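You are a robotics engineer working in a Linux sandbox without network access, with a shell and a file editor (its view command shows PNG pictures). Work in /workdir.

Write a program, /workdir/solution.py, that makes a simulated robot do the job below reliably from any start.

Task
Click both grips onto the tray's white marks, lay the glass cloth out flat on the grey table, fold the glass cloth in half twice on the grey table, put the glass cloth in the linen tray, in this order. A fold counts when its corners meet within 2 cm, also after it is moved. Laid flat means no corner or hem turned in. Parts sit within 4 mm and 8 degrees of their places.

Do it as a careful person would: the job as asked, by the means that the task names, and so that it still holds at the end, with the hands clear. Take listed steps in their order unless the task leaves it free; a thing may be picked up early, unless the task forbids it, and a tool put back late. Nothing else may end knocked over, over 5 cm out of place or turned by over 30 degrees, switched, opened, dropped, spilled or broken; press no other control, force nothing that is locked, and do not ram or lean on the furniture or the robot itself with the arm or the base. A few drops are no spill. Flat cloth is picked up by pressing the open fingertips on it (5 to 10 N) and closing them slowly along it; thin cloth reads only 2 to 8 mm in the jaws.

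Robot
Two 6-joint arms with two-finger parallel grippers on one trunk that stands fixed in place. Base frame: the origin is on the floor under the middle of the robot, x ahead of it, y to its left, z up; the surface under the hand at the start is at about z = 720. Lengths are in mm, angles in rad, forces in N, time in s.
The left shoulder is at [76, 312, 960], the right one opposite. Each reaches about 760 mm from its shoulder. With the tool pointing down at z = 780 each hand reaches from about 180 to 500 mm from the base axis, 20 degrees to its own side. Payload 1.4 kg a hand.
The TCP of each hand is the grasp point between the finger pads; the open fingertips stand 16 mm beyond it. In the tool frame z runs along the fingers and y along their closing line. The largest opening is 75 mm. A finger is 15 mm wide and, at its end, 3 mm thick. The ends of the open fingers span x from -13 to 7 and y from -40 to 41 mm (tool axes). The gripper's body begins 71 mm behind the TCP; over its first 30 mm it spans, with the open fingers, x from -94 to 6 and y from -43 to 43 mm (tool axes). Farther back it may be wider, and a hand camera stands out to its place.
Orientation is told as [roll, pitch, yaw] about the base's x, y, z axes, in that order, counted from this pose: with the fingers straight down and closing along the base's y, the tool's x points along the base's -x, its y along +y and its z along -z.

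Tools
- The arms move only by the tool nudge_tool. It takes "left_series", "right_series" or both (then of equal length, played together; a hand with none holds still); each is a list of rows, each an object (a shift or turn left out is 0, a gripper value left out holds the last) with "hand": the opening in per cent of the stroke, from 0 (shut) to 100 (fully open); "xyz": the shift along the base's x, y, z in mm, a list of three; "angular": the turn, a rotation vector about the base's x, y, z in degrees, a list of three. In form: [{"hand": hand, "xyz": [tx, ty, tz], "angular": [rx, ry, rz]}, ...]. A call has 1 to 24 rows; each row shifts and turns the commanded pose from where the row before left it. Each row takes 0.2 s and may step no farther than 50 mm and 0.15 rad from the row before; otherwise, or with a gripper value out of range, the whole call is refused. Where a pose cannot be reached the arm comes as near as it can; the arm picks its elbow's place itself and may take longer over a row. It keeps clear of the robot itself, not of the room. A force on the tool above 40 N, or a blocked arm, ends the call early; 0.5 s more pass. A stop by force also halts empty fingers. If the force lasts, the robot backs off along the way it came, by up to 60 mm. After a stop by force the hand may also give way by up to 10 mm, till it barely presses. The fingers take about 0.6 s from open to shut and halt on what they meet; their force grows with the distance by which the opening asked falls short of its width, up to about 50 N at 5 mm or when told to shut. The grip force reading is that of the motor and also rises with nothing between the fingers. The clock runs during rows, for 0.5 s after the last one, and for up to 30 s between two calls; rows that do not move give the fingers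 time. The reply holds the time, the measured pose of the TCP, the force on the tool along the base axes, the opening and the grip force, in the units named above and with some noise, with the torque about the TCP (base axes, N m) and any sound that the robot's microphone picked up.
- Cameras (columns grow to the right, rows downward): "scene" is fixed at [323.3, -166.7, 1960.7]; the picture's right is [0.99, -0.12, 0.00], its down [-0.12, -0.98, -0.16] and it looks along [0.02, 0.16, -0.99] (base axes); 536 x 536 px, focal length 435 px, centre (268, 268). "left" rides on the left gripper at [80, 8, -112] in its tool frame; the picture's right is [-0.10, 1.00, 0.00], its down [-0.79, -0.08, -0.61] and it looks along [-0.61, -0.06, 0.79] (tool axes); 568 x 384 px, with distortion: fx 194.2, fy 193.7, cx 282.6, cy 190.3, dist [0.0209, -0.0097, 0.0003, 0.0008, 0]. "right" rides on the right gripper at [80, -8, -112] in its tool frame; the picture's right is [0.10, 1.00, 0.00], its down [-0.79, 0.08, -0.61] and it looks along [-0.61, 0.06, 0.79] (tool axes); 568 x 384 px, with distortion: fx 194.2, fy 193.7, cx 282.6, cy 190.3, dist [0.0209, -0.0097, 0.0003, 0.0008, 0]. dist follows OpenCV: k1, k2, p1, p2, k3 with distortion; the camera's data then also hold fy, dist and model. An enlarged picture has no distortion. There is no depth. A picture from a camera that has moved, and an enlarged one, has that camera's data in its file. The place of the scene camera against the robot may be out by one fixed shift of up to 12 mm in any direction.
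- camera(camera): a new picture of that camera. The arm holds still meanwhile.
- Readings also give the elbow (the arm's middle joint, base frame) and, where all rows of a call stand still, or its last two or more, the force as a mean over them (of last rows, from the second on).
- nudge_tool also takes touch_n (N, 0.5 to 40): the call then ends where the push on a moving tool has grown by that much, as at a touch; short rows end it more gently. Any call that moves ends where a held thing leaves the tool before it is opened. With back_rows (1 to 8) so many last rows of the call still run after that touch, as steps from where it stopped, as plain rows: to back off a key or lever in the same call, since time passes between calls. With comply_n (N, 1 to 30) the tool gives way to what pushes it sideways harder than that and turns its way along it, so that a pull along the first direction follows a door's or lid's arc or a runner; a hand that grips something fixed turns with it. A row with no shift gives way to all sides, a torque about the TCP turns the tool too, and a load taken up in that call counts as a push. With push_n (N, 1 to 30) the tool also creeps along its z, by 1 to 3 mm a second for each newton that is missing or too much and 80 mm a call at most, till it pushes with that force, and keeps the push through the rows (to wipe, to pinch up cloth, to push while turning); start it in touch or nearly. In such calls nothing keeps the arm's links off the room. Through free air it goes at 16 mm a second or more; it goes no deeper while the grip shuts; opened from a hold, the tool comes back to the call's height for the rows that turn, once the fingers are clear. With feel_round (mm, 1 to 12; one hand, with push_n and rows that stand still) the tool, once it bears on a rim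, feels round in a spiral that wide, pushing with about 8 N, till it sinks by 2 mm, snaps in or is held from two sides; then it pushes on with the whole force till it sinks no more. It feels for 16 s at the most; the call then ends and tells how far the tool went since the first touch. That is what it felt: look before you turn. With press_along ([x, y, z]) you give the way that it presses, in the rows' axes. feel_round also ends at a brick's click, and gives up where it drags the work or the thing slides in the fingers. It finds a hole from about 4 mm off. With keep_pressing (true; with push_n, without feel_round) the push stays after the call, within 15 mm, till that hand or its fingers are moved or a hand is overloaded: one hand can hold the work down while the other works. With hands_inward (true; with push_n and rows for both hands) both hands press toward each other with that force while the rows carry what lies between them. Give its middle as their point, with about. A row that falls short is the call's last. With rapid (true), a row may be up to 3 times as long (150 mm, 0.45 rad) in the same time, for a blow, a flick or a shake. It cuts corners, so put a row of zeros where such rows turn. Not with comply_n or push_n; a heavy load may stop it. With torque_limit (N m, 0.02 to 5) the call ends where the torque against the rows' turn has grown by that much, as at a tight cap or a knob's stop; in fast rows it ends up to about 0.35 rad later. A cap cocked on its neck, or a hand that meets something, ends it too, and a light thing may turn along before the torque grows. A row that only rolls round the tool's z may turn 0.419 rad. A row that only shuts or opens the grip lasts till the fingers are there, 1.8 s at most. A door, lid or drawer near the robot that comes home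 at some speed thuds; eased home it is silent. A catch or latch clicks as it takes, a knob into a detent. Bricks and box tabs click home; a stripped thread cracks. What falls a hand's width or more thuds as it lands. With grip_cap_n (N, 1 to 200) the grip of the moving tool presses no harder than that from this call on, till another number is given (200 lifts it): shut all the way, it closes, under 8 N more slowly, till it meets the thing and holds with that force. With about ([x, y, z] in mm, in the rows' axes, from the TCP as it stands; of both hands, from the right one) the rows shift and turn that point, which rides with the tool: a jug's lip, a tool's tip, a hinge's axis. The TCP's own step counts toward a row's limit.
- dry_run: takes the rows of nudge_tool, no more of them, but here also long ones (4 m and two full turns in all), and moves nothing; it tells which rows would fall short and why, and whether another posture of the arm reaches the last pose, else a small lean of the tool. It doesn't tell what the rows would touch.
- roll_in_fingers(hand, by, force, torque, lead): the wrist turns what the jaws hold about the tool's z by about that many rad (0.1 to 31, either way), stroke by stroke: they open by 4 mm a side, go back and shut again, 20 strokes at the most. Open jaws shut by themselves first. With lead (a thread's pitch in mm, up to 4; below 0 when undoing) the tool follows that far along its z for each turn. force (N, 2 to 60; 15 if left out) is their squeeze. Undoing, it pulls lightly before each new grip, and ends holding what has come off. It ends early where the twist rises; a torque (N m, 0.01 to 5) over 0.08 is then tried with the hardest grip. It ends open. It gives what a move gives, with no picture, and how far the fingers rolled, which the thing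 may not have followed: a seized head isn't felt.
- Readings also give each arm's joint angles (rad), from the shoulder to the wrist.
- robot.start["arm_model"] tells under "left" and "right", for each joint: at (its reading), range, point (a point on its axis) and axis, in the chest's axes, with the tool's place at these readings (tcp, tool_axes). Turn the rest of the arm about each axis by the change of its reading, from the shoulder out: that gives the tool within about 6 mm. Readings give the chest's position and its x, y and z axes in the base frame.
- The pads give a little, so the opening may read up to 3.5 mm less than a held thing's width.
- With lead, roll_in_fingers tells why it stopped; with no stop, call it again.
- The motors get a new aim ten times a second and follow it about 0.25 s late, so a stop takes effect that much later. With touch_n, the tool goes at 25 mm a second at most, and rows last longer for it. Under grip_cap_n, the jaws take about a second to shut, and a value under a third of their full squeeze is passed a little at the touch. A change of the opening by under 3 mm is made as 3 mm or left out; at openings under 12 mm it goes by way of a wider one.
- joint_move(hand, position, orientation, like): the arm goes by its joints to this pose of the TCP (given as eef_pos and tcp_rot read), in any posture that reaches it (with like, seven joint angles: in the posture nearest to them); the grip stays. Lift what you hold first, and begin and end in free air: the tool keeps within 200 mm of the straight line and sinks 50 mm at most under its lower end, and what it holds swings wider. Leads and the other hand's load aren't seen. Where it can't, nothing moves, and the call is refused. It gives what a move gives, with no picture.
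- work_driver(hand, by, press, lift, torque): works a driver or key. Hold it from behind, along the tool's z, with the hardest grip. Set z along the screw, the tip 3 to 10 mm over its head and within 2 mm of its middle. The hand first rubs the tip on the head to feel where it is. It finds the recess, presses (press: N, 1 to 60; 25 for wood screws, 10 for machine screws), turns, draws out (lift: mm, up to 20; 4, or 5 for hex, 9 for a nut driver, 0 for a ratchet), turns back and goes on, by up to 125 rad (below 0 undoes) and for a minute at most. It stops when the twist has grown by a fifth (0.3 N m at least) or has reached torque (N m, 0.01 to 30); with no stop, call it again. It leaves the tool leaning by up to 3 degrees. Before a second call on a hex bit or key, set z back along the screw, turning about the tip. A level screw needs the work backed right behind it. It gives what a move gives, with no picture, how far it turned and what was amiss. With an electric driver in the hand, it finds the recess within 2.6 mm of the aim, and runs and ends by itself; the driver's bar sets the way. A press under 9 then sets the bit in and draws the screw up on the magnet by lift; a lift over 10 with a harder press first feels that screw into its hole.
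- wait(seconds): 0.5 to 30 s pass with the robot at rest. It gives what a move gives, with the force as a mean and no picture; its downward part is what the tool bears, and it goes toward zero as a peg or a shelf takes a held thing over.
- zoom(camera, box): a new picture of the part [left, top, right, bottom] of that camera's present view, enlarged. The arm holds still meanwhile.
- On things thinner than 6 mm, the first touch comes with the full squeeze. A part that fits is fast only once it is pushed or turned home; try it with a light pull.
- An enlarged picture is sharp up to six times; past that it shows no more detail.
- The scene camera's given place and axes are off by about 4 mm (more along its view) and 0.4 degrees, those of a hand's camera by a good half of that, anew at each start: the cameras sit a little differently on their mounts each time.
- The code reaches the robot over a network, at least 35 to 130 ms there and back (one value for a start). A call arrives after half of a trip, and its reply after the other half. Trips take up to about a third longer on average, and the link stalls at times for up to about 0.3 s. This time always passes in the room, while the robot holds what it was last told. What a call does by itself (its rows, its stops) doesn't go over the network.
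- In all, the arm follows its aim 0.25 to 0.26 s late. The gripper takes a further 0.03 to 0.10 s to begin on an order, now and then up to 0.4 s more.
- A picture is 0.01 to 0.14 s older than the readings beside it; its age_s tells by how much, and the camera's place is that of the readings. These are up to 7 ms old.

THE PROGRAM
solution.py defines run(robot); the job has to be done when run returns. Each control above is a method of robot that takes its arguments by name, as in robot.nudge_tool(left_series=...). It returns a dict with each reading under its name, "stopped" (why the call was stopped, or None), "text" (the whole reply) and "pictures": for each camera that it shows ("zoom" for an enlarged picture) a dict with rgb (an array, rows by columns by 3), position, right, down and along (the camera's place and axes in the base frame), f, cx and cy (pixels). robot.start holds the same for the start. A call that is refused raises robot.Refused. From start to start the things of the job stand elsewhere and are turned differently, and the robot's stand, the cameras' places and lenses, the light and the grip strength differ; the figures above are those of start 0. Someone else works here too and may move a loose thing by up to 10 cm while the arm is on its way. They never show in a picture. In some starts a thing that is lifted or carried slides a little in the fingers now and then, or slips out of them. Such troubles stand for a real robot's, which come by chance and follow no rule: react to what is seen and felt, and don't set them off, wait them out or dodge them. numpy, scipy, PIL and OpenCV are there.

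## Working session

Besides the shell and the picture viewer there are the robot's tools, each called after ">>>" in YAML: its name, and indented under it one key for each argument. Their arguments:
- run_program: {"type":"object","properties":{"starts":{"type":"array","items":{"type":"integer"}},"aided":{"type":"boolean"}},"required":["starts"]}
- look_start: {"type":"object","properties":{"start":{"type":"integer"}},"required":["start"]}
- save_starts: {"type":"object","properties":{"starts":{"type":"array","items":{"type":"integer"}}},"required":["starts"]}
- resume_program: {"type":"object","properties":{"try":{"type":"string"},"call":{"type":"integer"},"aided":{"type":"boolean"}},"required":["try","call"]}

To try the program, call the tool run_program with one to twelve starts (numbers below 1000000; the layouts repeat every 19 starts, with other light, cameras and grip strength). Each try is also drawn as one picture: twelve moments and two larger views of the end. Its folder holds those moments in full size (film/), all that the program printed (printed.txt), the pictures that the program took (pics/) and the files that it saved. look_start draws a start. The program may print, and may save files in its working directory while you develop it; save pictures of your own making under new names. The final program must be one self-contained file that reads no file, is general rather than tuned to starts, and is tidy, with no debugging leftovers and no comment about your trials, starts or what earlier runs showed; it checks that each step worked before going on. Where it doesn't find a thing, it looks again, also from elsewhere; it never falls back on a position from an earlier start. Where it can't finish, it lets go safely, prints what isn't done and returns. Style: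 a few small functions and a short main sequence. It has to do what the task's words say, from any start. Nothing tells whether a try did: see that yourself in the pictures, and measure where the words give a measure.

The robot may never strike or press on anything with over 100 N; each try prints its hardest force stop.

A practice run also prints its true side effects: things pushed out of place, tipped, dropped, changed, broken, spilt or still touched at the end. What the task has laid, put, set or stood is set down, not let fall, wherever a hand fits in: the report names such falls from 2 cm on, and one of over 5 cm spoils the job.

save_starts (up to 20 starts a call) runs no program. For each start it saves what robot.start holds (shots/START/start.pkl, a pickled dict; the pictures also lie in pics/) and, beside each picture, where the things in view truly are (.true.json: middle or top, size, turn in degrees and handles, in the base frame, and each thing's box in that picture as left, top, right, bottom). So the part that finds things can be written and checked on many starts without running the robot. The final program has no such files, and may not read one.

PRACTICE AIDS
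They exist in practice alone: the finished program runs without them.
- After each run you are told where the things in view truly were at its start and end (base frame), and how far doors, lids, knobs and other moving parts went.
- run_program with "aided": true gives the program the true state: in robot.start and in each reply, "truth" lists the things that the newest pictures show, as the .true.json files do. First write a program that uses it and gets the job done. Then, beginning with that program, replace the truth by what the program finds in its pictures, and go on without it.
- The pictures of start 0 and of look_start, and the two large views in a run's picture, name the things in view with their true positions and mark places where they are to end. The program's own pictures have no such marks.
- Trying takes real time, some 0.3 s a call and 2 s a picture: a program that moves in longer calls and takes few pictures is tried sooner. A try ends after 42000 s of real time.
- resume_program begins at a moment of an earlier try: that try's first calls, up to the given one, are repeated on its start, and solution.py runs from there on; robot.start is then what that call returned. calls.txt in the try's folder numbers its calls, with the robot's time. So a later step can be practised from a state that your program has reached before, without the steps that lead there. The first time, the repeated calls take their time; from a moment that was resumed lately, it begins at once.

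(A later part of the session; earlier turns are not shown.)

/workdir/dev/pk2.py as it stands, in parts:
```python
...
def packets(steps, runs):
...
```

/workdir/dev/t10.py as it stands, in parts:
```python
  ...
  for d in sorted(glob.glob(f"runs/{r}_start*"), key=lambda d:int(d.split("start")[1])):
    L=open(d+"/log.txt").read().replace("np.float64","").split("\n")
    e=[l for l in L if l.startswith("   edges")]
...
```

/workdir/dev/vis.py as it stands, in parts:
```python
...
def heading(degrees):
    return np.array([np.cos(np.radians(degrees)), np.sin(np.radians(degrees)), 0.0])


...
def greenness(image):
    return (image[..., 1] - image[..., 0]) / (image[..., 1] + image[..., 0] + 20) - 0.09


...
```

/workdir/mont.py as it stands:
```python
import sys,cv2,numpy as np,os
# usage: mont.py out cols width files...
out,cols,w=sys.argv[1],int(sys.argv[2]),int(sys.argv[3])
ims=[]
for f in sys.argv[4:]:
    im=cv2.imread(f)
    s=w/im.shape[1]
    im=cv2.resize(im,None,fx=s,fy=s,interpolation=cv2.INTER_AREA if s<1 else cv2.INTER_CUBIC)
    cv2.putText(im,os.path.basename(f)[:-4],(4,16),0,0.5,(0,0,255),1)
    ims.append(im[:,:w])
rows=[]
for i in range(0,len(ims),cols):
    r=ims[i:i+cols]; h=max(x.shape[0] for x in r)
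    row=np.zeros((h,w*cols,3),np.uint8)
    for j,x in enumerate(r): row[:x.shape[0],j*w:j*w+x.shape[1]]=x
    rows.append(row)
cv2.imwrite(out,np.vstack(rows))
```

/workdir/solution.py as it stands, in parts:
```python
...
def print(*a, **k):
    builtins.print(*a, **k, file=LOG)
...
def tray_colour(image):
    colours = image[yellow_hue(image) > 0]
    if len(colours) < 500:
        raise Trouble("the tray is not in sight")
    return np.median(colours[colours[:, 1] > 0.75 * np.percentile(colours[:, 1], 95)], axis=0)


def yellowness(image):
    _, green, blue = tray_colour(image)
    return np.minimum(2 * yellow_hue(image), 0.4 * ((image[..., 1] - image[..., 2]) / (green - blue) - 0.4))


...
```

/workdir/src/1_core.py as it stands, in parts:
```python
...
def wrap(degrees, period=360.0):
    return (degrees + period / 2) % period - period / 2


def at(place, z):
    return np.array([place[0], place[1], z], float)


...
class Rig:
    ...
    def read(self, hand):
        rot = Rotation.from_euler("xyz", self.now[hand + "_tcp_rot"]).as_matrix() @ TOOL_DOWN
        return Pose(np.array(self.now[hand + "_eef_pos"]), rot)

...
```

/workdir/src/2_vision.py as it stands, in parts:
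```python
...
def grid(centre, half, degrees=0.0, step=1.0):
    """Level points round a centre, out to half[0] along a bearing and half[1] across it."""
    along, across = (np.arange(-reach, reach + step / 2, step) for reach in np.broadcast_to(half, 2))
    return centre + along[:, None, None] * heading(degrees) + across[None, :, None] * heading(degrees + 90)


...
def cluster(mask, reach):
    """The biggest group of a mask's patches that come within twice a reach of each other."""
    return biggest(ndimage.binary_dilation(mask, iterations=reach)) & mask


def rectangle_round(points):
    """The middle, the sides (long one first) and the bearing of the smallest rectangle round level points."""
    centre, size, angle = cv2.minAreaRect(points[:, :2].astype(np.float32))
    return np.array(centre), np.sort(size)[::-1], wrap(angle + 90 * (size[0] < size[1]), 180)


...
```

View /workdir/m.png

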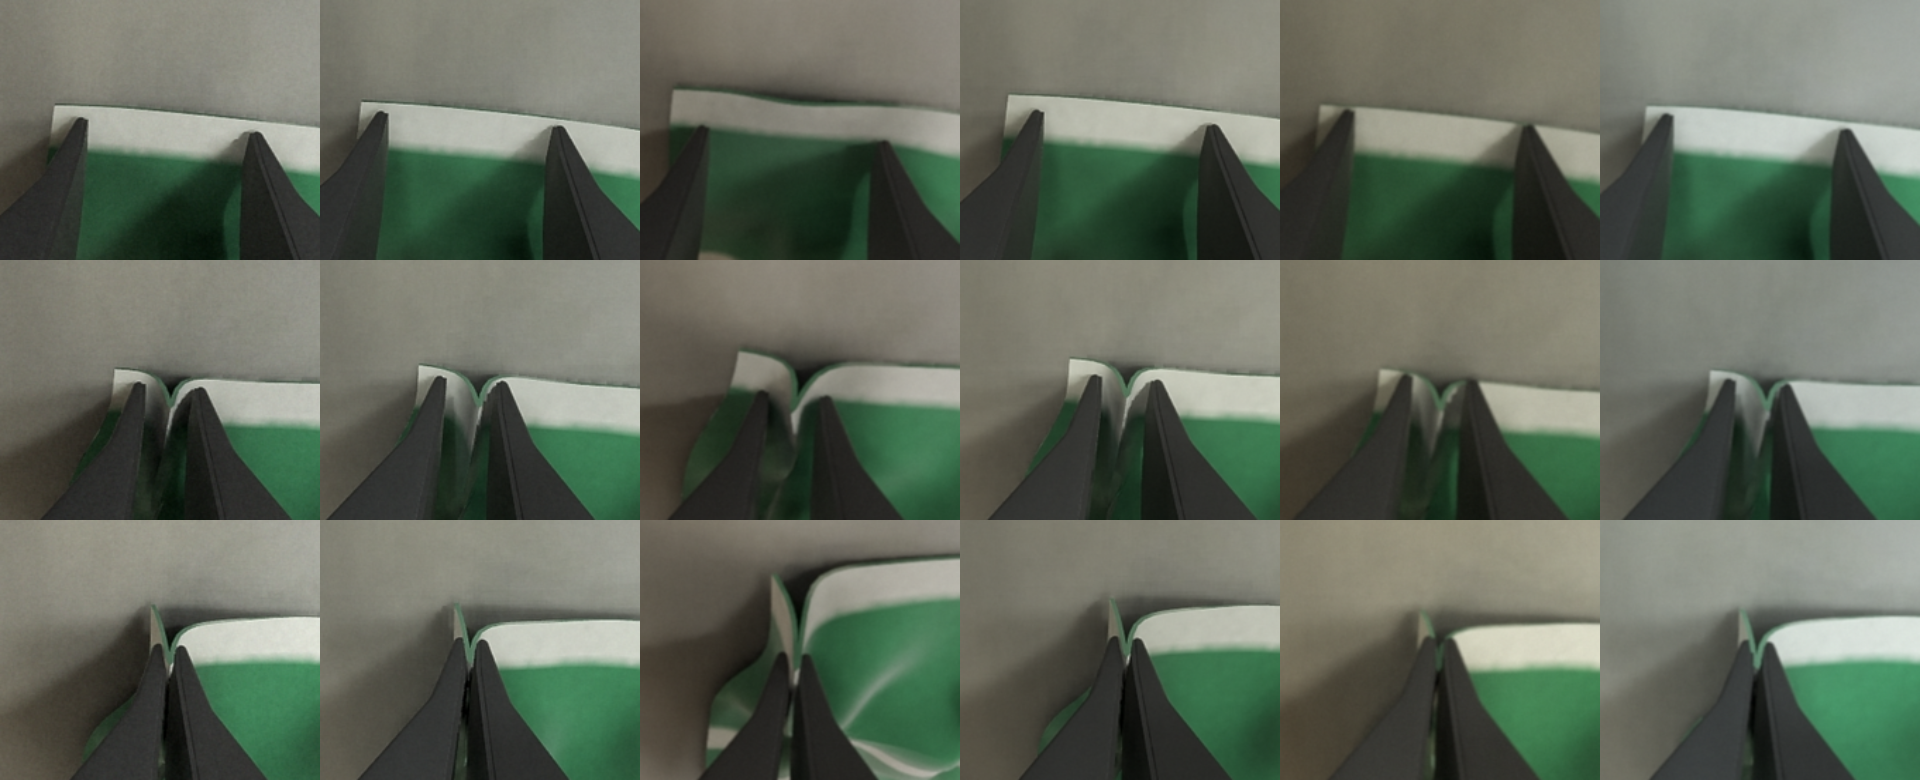

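```bash
cd /workdir && awk '/^STEP spread/{n++} n==2' runs/163_start73/log.txt | sed 's/np.float64//g; s/array//g; s/  */ /g' | cut -c1-170 | head -40; awk '/^STEP stow/{f=1} f' runs/163_start76/log.txt | cut -c1-200 | head -20; for s in 64 65 67 68 71 77 78; do awk '/^STEP stow/{f=1} f' runs/163_start$s/log.txt | grep locate | head -2| cut -c1-200; done; python3 mont.py m.png 5 380 $(ls runs/163_start73/d*_{peek,close}.png | sort | sed -n 3,12p) $(ls runs/163_start76/d*_loc_left.png | tail -4)
```

```text
STEP spread
 corners [(0.93, [263, -257], -30, 'right', True), (0.87, [355, 75], -6, 'left', True), (0.72, [351, -72], 0, 'left', False)]
 near right [(0.93, [-1.1, -6.9], -30, 'right', True)]
 near right [(0.92, [-3.1, -0.8], -30, 'right', True)]
 BITS 1 1
 felt [((2.4), (0.64))] [7.7] [([ 1. , 1.5, -0.1])]
 felt [((0.1), (0.35))] [9.3] [([ 1.5, 0.8, -0. ])]
 peek pressed [[287, -238, 736]] c0 [368 72 721] 0-3 [ 95 336 -1] 1-2 [103 138 -14] 0-1 [-170 130 0] 3-2 [-162 -68 -13]
 peek gathered [[290, -236, 736]] c0 [368 72 721] 0-3 [ 96 344 -1] 1-2 [103 138 -14] 0-1 [-170 130 0] 3-2 [-163 -76 -13]
 shut [([-0.5, 1.5, 1.9])]
 peek pinched [0.0] [[286, -236, 758]] c0 [368 72 721] 0-3 [ 98 348 -1] 1-2 [103 138 -14] 0-1 [-170 130 0] 3-2 [-165 -80 -13]
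 near right [(0.95, [-0.3, -8.3], -27, 'right', True)]
 near right [(0.93, [-1.5, -0.1], -27, 'right', True)]
 felt [((0.4), (0.14))] [12.5] [([ 1.7, -0. , -0.1])]
 peek pressed [[283, -247, 736]] c0 [368 72 721] 0-3 [ 98 348 -1] 1-2 [103 138 -14] 0-1 [-170 130 0] 3-2 [-165 -80 -13]
 peek gathered [[286, -245, 736]] c0 [368 72 721] 0-3 [100 356 -1] 1-2 [103 138 -14] 0-1 [-170 130 0] 3-2 [-167 -88 -13]
 shut [([1.8, 2.1, 0.8])]
 peek pinched [0.0] [[281, -246, 757]] c0 [368 72 721] 0-3 [101 365 -1] 1-2 [103 138 -14] 0-1 [-170 130 0] 3-2 [-168 -97 -13]
 near right [(0.94, [-0.8, -17.1], -18, 'right', True)]
 near right [(0.93, [-1.4, -1.9], -18, 'right', True)]
 felt [((0.3), (-0.01))] [13.7] [([ 0. , -1.4, -0.1])]
 peek pressed [[275, -264, 736]] c0 [368 72 721] 0-3 [101 365 -1] 1-2 [103 138 -14] 0-1 [-170 130 0] 3-2 [-168 -97 -13]
 peek gathered [[276, -263, 736]] c0 [368 72 721] 0-3 [ 88 366 -1] 1-2 [103 139 -13] 0-1 [-170 130 0] 3-2 [-155 -97 -12]
 shut [([-0.3, 1.1, 1.5])]
 peek pinched [2.7] [[272, -263, 757]] c0 [370 73 721] 0-3 [ 92 358 -5] 1-2 [104 137 -12] 0-1 [-169 131 0] 3-2 [-157 -90 -7]
 near left [(0.88, [2.6, -6.0], -9, 'left', True)]
 near left [(0.86, [0.8, -2.5], -12, 'left', True)]
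 felt [((-5.2), (0.25))] [19.4] [([-3. , 1.5, 0.1])]
 felt [((-0.3), (0.47))] [15.5] [([-0.7, 1.7, -0. ])]
 felt [((0.0), (0.33))] [15.4] [([-0.4, 0.8, -0.1])]
 peek pressed [[357, 39, 736]] c0 [369 58 721] 0-3 [ 79 327 0] 1-2 [104 137 -12] 0-1 [-170 116 0] 3-2 [-145 -74 -12]
 peek gathered [[357, 32, 737]] c0 [371 43 721] 0-3 [ 81 312 0] 1-2 [104 137 -12] 0-1 [-168 101 0] 3-2 [-145 -74 -12]
 shut [([ 0.4, -3.5, 2.8])]
 peek pinched [3.1] [[353, 40, 754]] c0 [358 40 730] 0-3 [ 68 309 9] 1-2 [105 139 -12] 0-1 [-182 96 9] 3-2 [-145 -74 -12]
 span 418.0 402.4
 peek hang 712 294.0 [] c0 [ 735 155 1048] 0-3 [-17 414 -4] 1-2 [ -2 478 16] 0-1 [-23 -40 208] 3-2 [ -8 24 228]
 peek opened [[299, 176, 738], [298, -266, 736]] c0 [296 172 721] 0-3 [-12 464 0] 1-2 [ 3 493 1] 0-1 [-319 -17 -1] 3-2 [-304 12 0]
 tray [615.9 382.7] -1.62 [([626.0, 377.0, 740.0], -2.0)]
 TRUE cloth [[294, 167, 721], [615, 189, 722], [612, -303, 721], [300, -291, 722]] 0.95 747.0 01,12,23,30,02,13: [321.8 492. 312.2 458. 567.5 574.1] {}
STATE 202.0 {'state': [0.01378, 0.01329, -0.02293, 0.01634, 0.0148, -0.01881, -0.00603, 0.00914, -0.01405, -0.02326, 0.00784, -0.02316, -19.2929, 5.09941, 1.36959, 1.9401
STEP stow
   lean 10
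   locate#56 left chg [-1.5 -3.9  2.8] [-1.2  0.5  0.1] err [ 7.  -2.2 -5.9] [ 0.8  1.5 -3.5] sd [2.8 2.4 1.9] [0.5 0.9 0.6] fit 4 / 347 chi 2.1
Looking again: the hand camera does not see things where they were.
   tray [611.5 298.8] -1.63 [([611.0, 291.0, 740.0], -2.0)]
   TRUE cloth [[250, 441, 718], [257, 437, 717], [258, 435, 723], [254, 438, 720]] 0.26 737.0 01,12,23,30,02,13: [ 8.1  6.4  5.8  5.4 11.2  4.4] {}
STATE 304.2 {'state': [0.02216, 0.00779, 0.01661, 0.00845, 0.04096, -0.0371, 0.04228, -0.01559, 0.03435, -0.03367, 0.03459, 0.01683, 13.88381, 6.91632, 2.04238, 0.64595, 1.57335, 0.37934, -0.21535, -1
   box [344.3 330.4 722. ] [246.2 155.2] 5.5 folds 3 edge 428.27611037995695
STEP stow
   lean 10
   locate#58 left chg [-0.8 -4.9  4.7] [-1.8  0.3  0.4] err [ 7.  -2.2 -5.9] [ 0.8  1.5 -3.5] sd [2.9 2.6 1.7] [0.5 0.9 0.5] fit 27 / 348 chi 4.6
Looking again: the hand camera does not see things where they were.
   tray [611.6 298.8] -1.62 [([611.0, 291.0, 740.0], -2.0)]
   TRUE cloth [[250, 441, 718], [257, 437, 717], [258, 435, 723], [254, 438, 720]] 0.26 737.0 01,12,23,30,02,13: [ 8.1  6.4  5.8  5.4 11.2  4.4] {}
STATE 312.2 {'state': [0.02216, 0.00779, 0.01661, 0.00845, 0.04096, -0.0371, 0.04228, -0.01559, 0.03435, -0.03367, 0.03459, 0.01683, 13.88381, 6.91632, 2.04238, 0.64595, 1.57335, 0.37934, -0.21535, -1
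   box [344.4 330.3 722. ] [246.3 155.4] 5.4 folds 3 edge 428.27611037995695
STEP stow
   locate#58 left chg [ 1.1 -0.6  2.2] [-0.8 -0.6  0.6] err [ 2.5 -2.6 -6. ] [-0.   2.3  0.2] sd [1.8 1.8 1.6] [0.3 0.6 0.4] fit 132 / 355 chi 2.0
   locate#59 left chg [ 0.4  0.3 -0.1] [ 0.1 -0.3  0. ] err [ 3.  -3.8 -3.5] [-0.8  1.7  0.9] sd [2.1 2.1 1.7] [0.4 0.5 0.4] fit 97 / 403 chi 0.2
   locate#56 left chg [1.  0.1 0.8] [-0.1 -0.6  0.1] err [0.8 4.3 2.3] [-3.1  2.7  3.8] sd [1.8 2.  1.5] [0.3 0.6 0.4] fit 116 / 329 chi 0.5
   locate#57 left chg [ 0.3  0.2 -0.2] [ 0.1 -0.3 -0. ] err [1.3 3.9 4. ] [-3.2  2.1  3.9] sd [2.3 2.3 1.6] [0.4 0.7 0.5] fit 66 / 282 chi 0.2
   locate#57 left chg [ 4.7 -0.   5.3] [-0.6 -1.5  0.7] err [-10.6  -6.9  -6.6] [ 0.8 -0.7 -3. ] sd [1.8 1.6 1.5] [0.3 0.4 0.3] fit 165 / 448 chi 8.8
   locate#58 left chg [-0.1  0.  -0.6] [ 0.  -0.1 -0. ] err [-6.1 -7.2 -1. ] [ 0.1 -2.2 -2.3] sd [2.  1.9 1.6] [0.4 0.4 0.3] fit 128 / 372 chi 0.1
   locate#58 left chg [4.4 1.8 2.3] [-0.1 -1.2  0.7] err [10.6 -6.3 -5.9] [ 0.  -1.  -0.4] sd [1.7 1.8 1.5] [0.3 0.5 0.4] fit 138 / 377 chi 4.7
   locate#59 left chg [0.6 0.4 0.3] [ 0.  -0.1  0.1] err [14.7 -5.1 -3.2] [-0.1 -2.2  0.4] sd [2.  2.1 1.6] [0.4 0.5 0.4] fit 112 / 374 chi 0.3
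   locate#58 left chg [4.1 1.  3.3] [-0.5 -1.2  0.6] err [  2.9 -18.1  -8.3] [ 1.5  2.6 -1.9] sd [1.7 1.9 1.4] [0.3 0.6 0.3] fit 129 / 319 chi 5.0
   locate#59 left chg [0.3 0.1 0.1] [ 0.  -0.2 -0. ] err [  6.8 -17.2  -4.2] [ 1.1  1.4 -1.2] sd [2.  2.1 1.5] [0.4 0.6 0.4] fit 100 / 271 chi 0.1
   locate#58 left chg [ 1.7 -0.7  3.1] [-0.9 -0.7  0.5] err [-7.1 -0.5 -6.9] [ 0.6  0.2 -0.7] sd [1.9 1.9 1.6] [0.4 0.6 0.4] fit 94 / 345 chi 2.7
   locate#59 left chg [ 0.3  0.3 -0.1] [ 0.1 -0.1 -0. ] err [-5.9 -1.7 -3.8] [-0.3 -0.6 -0.3] sd [2.2 2.1 1.6] [0.4 0.5 0.4] fit 88 / 361 chi 0.0
   locate#58 left chg [ 1.6 -0.1  1.7] [-0.2 -0.3  0.2] err [  7.  -15.8  -1.6] [-0.9 -1.2  0. ] sd [1.8 1.8 1.6] [0.4 0.6 0.4] fit 122 / 372 chi 0.8
   locate#59 left chg [-0.2  0.1 -0.3] [ 0.1  0.1 -0.1] err [  8.3 -16.3   0.4] [-1.1 -1.5  0.3] sd [2.1 2.  1.7] [0.4 0.5 0.4] fit 74 / 348 chi 0.2
```

View /workdir/m.png

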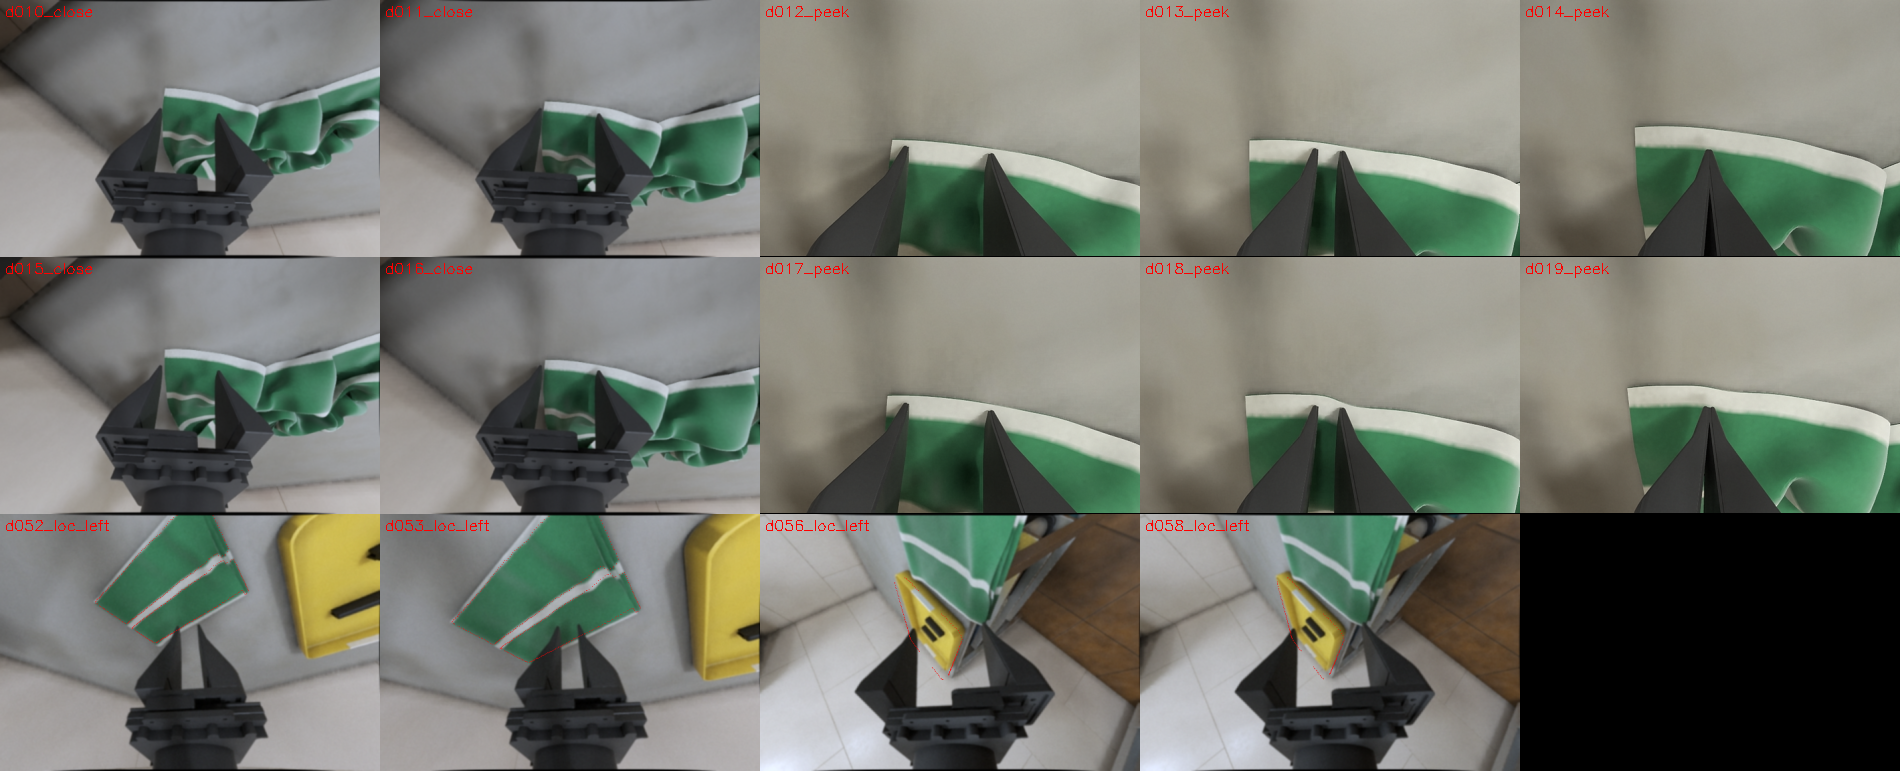

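```bash
cd /workdir && cat dev/off.py; python3 - <<'E'
import sys,os,glob,cv2,numpy as np
os.chdir("/tmp"); sys.path.insert(0,"/workdir")
import solution as S
t=[]
for f in ["/workdir/runs/163_start76/d056_loc_left.png","/workdir/runs/163_start65/d056_loc_left.png","/workdir/runs/163_start65/d057_loc_left.png","/workdir/runs/163_start67/d057_loc_left.png"]:
    a=cv2.imread(f); im=a[:,:,::-1].astype(np.float32)
    print(S.tray_colour(im))
    m=(S.yellowness(im)>0)
    b=a.copy(); b[m]=(255,0,255)
    t.append(np.vstack([a,b]))
cv2.imwrite("/workdir/m.png",cv2.resize(np.hstack(t),None,fx=.8,fy=.8))
E
```

```text
# offline helper: load the sources with a fake robot made from a saved start
import sys,pickle,json,glob,builtins,os
os.chdir('/workdir')
for f in ('1_core','0_dev','2_vision','3_tray','4_see','5_cloth','6_main'): exec(open(f'src/{f}.py').read())
def save(*a): pass
class Fake:
    def __init__(s,n): s.start=pickle.load(open(f'shots/{n}/start.pkl','rb'))
def fake(n):
    n = n if n < 60 else n % 19
    rig=Rig(Fake(n)); rig.look=lambda c,h: rig.scene
    rig.truth=json.load(open(glob.glob(f'shots/{n}/pics/*scene.true.json')[0]))['things']
    return rig
[187. 171.  81.]
[181. 163.  74.]
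[194. 172.  77.]
[205. 189.  92.]
```

View /workdir/m.png

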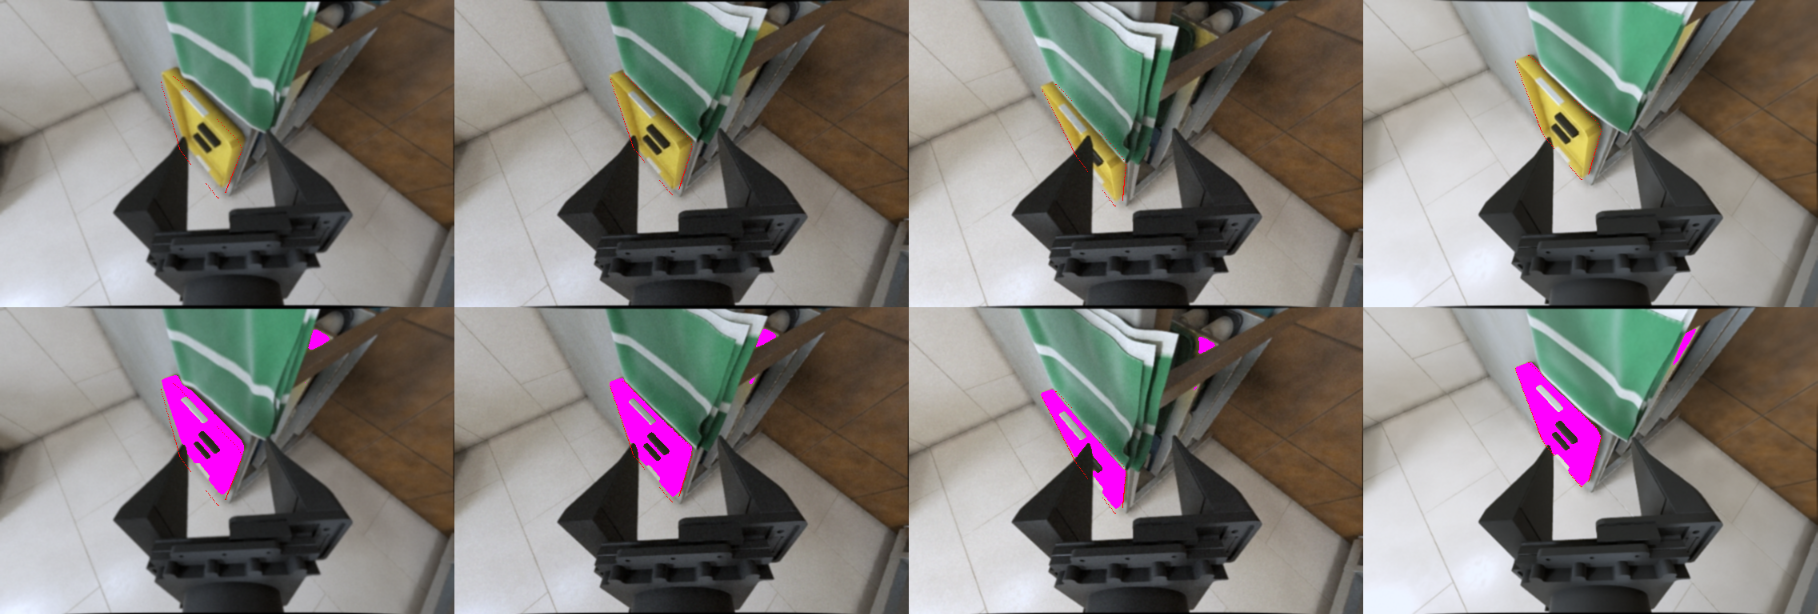

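```bash
cd /workdir && for r in 095 099 100 110 148 156 157 158 163; do for d in runs/${r}_start*; do grep -H "Looking again" $d/log.txt | sed 's/log.txt//; s/runs.//' | cut -c1-150 | sort | uniq -c | grep -v "all four\|out of reach\|not in sight\|no two"; done; done; ls runs/163_start64 | grep -v png; cat runs/163_start64/printed.txt | head; grep -il "moved\b" runs/1[56]*/printed.txt runs/1[56]*/*.txt 2>/dev/null | head
```

```text
      2 095_start0/:Looking again: the corner is no longer there.
      2 095_start1/:Looking again: the corner is no longer there.
      8 095_start11/:Looking again: the corner is no longer there.
      3 095_start5/:Looking again: the corner is no longer there.
      2 095_start6/:Looking again: the corner is no longer there.
      1 095_start7/:Looking again: a corner would not be pinched.
      3 095_start7/:Looking again: the corner is no longer there.
      8 095_start8/:Looking again: the corner is no longer there.
      7 095_start9/:Looking again: the corner is no longer there.
      1 100_start0/:Looking again: the fingers do not hold the cloth.
      1 100_start10/:Looking again: the fingers do not hold the cloth.
      6 100_start7/:Looking again: the corner is no longer there.
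      1 100_start8/:Looking again: the corner is no longer there.
      1 110_start40/:Looking again: the fingers do not hold the cloth.
      1 110_start41/:Looking again: stopped in row 1 (right hand): the held thing left the tool; the commanded pose is now the measured one.
      1 110_start46/:Looking again: the fingers do not hold the cloth.
      1 148_start48/:Looking again: stopped in row 12 (right hand): the arm was blocked (forearm on something outside); the commanded pose is now the measured
      1 148_start48/:Looking again: stopped in row 12 (right hand): the force on the tool passed its limit at 44 N (the readings are from after the stop) (han
      1 148_start48/:Looking again: stopped in row 13 (right hand): the force on the tool passed its limit at 42 N (the readings are from after the stop) (han
      1 148_start49/:Looking again: stopped in row 1 (right hand): the force on the tool passed its limit at 48 N (the readings are from after the stop) (hand
      1 148_start49/:Looking again: the corner is no longer there.
      1 148_start49/:Looking again: the packet's end would not rise.
      1 148_start52/:Looking again: stopped in row 11 (right hand): the force on the tool passed its limit at 40 N (the readings are from after the stop); the
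      1 148_start52/:Looking again: stopped in row 2 (right hand): the force on the tool passed its limit at 52 N (the readings are from after the stop); the 
      1 148_start52/:Looking again: stopped in row 3 (right hand): the arm was blocked; the commanded pose is now the measured one.
      1 148_start54/:Looking again: the cloth's middle would not be pinched.
      1 148_start55/:Looking again: the hand camera does not see things where they were.
      1 157_start64/:Looking again: the corner is no longer there.
      2 157_start69/:Looking again: stopped in row 1 (left hand): the force on the tool passed its limit at 40 N (the readings are from after the stop); the c
     10 157_start69/:Looking again: the fingers did not get hold.
      1 158_start63/:Looking again: the corner is no longer there.
      1 158_start67/:Looking again: the corner is no longer there.
      1 158_start70/:Looking again: the corner is no longer there.
      2 163_start76/:Looking again: the hand camera does not see things where they were.
calls.txt
film
log.txt
pics
printed.txt
solution.py
```

```bash
cd /workdir && cat > dev/t11.py <<'E'
import sys; sys.path.insert(0,"/workdir/dev")
exec(open("/workdir/dev/off.py").read())
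from pk2 import packets
print=builtins.print
class Top:
    def __init__(s,f): s.image=cv2.imread(f)[::-1,::-1,::-1].astype(np.float32)
    def sample(s,p,score=None):
        im=s.image if score is None else score(s.image)
        return cv2.remap(im,p[...,1].astype(np.float32),p[...,0].astype(np.float32),cv2.INTER_LINEAR)
for f,step,c in packets(["fold2","uncurl"],sys.argv[1:]):
    v=Top(f)
    if v.image.shape[1]>420: continue
    g=cluster(ndimage.binary_opening(greenness(v.image)>0,iterations=2),14)
    P=np.argwhere(g).astype(float)
    centre,size,line=rectangle_round(P); line=wrap(line-90,180)
    end=at(centre,0)+size[0]/2*heading(line+90)
    pts=grid(end-60*heading(line+90),(60,66),line-90)
    L=np.log(v.sample(pts,lightness)+10)
    G=np.abs(ndimage.gaussian_filter(L,(1,2),order=(1,0)))
    green=ndimage.binary_erosion((v.sample(pts,greenness)>0)[[15,-1]].all(0),iterations=4,border_value=1)
    out=[]
    for thr in (0.012,0.02):
        last=np.where(G>thr,np.arange(121)[:,None],0).max(0)
        out.append([int(np.median(last[a:b][green[a:b]])) if green[a:b].any() else -1 for a,b in ((0,25),(25,55),(80,105),(105,133))])
    print(f[5:17],step,(c[0]-c[3])[1],(c[1]-c[2])[1],out, round(float(np.percentile(G[100:][:,green],99)),4))
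E
python3 dev/t11.py 156 157 158 163
```

```text
156_start40/ fold2 6 10 [[20, 33, 16, 14], [18, 27, 15, 14]] 0.0061
156_start40/ uncurl 6 3 [[15, 17, 14, 12], [15, 17, 14, 12]] 0.007
156_start47/ fold2 1 7 [[18, 21, 32, 14], [18, 19, 19, 13]] 0.0077
156_start47/ uncurl 2 9 [[21, 55, 15, 13], [20, 21, 15, 13]] 0.0072
156_start52/ fold2 14 10 [[36, 37, 38, 27], [18, 35, 37, 14]] 0.0083
156_start52/ uncurl 8 1 [[60, 18, 32, 13], [14, 17, 28, 11]] 0.0089
156_start54/ fold2 2 -1 [[10, 20, 31, 26], [10, 14, 18, 13]] 0.0078
156_start54/ uncurl -2 -4 [[15, 17, 30, 15], [14, 17, 16, 13]] 0.0084
157_start45/ fold2 -7 -8 [[6, 26, 25, 2], [6, 25, 24, 1]] 0.0086
157_start45/ uncurl -8 -13 [[10, 8, 7, 3], [9, 8, 6, 3]] 0.0083
157_start59/ fold2 -8 -4 [[7, 23, 24, 2], [6, 12, 22, 1]] 0.0054
157_start59/ uncurl -12 -15 [[5, 8, 22, 2], [5, 8, 9, 2]] 0.0055
157_start60/ fold2 -8 -7 [[8, 23, 28, 6], [8, 20, 26, 4]] 0.0072
157_start60/ uncurl -14 -9 [[114, 17, 25, 4], [9, 12, 12, 4]] 0.0159
157_start61/ fold2 -11 -8 [[10, 25, 27, 5], [8, 24, 25, 5]] 0.0099
157_start61/ uncurl -11 -10 [[51, 8, 6, 4], [6, 7, 4, 4]] 0.0076
157_start62/ fold2 3 3 [[27, 28, 29, 5], [11, 27, 29, 4]] 0.0074
157_start62/ uncurl 1 0 [[57, 27, 20, 4], [9, 10, 8, 3]] 0.0064
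157_start63/ fold2 -16 -13 [[8, 25, 25, 4], [7, 19, 22, 3]] 0.0067
157_start63/ uncurl -18 -20 [[11, 26, 24, 3], [11, 10, 19, 3]] 0.0064
157_start66/ fold2 -21 -16 [[4, 6, 23, 5], [4, 5, 13, 4]] 0.0059
157_start66/ uncurl -17 -35 [[10, 8, 6, 3], [10, 8, 5, 2]] 0.0062
157_start67/ fold2 2 8 [[28, 30, 28, 5], [22, 28, 25, 5]] 0.0066
157_start67/ uncurl 1 6 [[9, 10, 19, 4], [9, 9, 10, 4]] 0.0069
158_start64/ fold2 51 65 [[83, 78, 78, 79], [81, 77, 77, 79]] 0.0058
158_start64/ uncurl 58 62 [[82, 80, 78, 78], [79, 78, 76, 77]] 0.006
158_start65/ fold2 5 7 [[35, 35, 34, 11], [21, 34, 30, 11]] 0.007
158_start65/ uncurl 4 -1 [[11, 58, 11, 8], [11, 16, 11, 8]] 0.0098
158_start71/ fold2 7 -11 [[19, 29, 36, 24], [19, 29, 24, 17]] 0.0075
158_start71/ uncurl 2 -18 [[17, 20, 20, 15], [16, 20, 19, 14]] 0.0064
158_start72/ fold2 3 38 [[67, 59, 43, 13], [66, 57, 42, 13]] 0.0066
158_start72/ uncurl 2 2 [[16, 19, 30, 11], [16, 19, 18, 11]] 0.0067
158_start73/ fold2 47 41 [[78, 72, 72, 76], [77, 71, 71, 75]] 0.0067
158_start73/ uncurl 0 -16 [[18, 34, 32, 11], [18, 27, 31, 11]] 0.0067
158_start74/ fold2 -3 -15 [[8, 23, 6, 8], [8, 10, 6, 7]] 0.008
158_start74/ uncurl -2 -17 [[11, 12, 7, 8], [10, 12, 7, 8]] 0.0079
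158_start75/ fold2 8 7 [[13, 33, 31, 9], [12, 17, 29, 9]] 0.0069
158_start75/ uncurl 5 -2 [[54, 56, 26, 8], [9, 11, 11, 7]] 0.0068
163_start63/ fold2 63 76 [[91, 85, 72, 76], [90, 83, 71, 75]] 0.0066
163_start63/ uncurl 51 71 [[90, 88, 78, 78], [88, 86, 77, 77]] 0.0069
163_start64/ fold2 -17 -11 [[7, 27, 34, 52], [6, 25, 32, 7]] 0.0067
163_start64/ uncurl -18 -26 [[72, 45, 12, 8], [57, 15, 11, 5]] 0.0085
163_start65/ fold2 11 15 [[22, 38, 46, 49], [22, 36, 45, 40]] 0.0068
163_start65/ uncurl 9 13 [[20, 20, 38, 49], [19, 20, 37, 37]] 0.0064
163_start67/ fold2 7 5 [[24, 32, 30, 11], [18, 30, 28, 10]] 0.0062
163_start67/ uncurl 6 -3 [[7, 10, 9, 7], [7, 10, 9, 6]] 0.0065
163_start68/ fold2 1 4 [[21, 39, 38, 107], [14, 22, 36, 13]] 0.0137
163_start68/ uncurl 0 1 [[15, 14, 30, 32], [11, 13, 29, 11]] 0.0107
163_start70/ fold2 66 95 [[107, 97, 98, 104], [106, 96, 97, 103]] 0.0646
163_start70/ uncurl 64 88 [[105, 100, 96, 104], [104, 99, 96, 103]] 0.0912
163_start71/ fold2 4 3 [[15, 31, 34, 14], [15, 28, 33, 13]] 0.0069
163_start71/ uncurl 0 0 [[14, 25, 29, 12], [14, 24, 17, 12]] 0.0075
163_start73/ fold2 21 53 [[68, 63, 66, 72], [67, 61, 64, 70]] 0.0073
163_start73/ uncurl -7 53 [[69, 64, 68, 70], [68, 63, 67, 69]] 0.0089
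163_start76/ fold2 4 7 [[30, 36, 16, 13], [26, 31, 16, 12]] 0.0093
163_start76/ uncurl 4 4 [[48, 44, 15, 12], [19, 22, 13, 11]] 0.0114
163_start77/ fold2 -12 -8 [[3, 20, 28, 5], [2, 6, 27, 3]] 0.006
163_start77/ uncurl -11 -12 [[9, 8, 24, 4], [8, 8, 22, 4]] 0.0064
163_start78/ fold2 56 66 [[82, 82, 103, 119], [81, 80, 101, 107]] 0.026
163_start78/ uncurl 5 6 [[59, 70, 65, 52], [13, 15, 9, 5]] 0.0069
```

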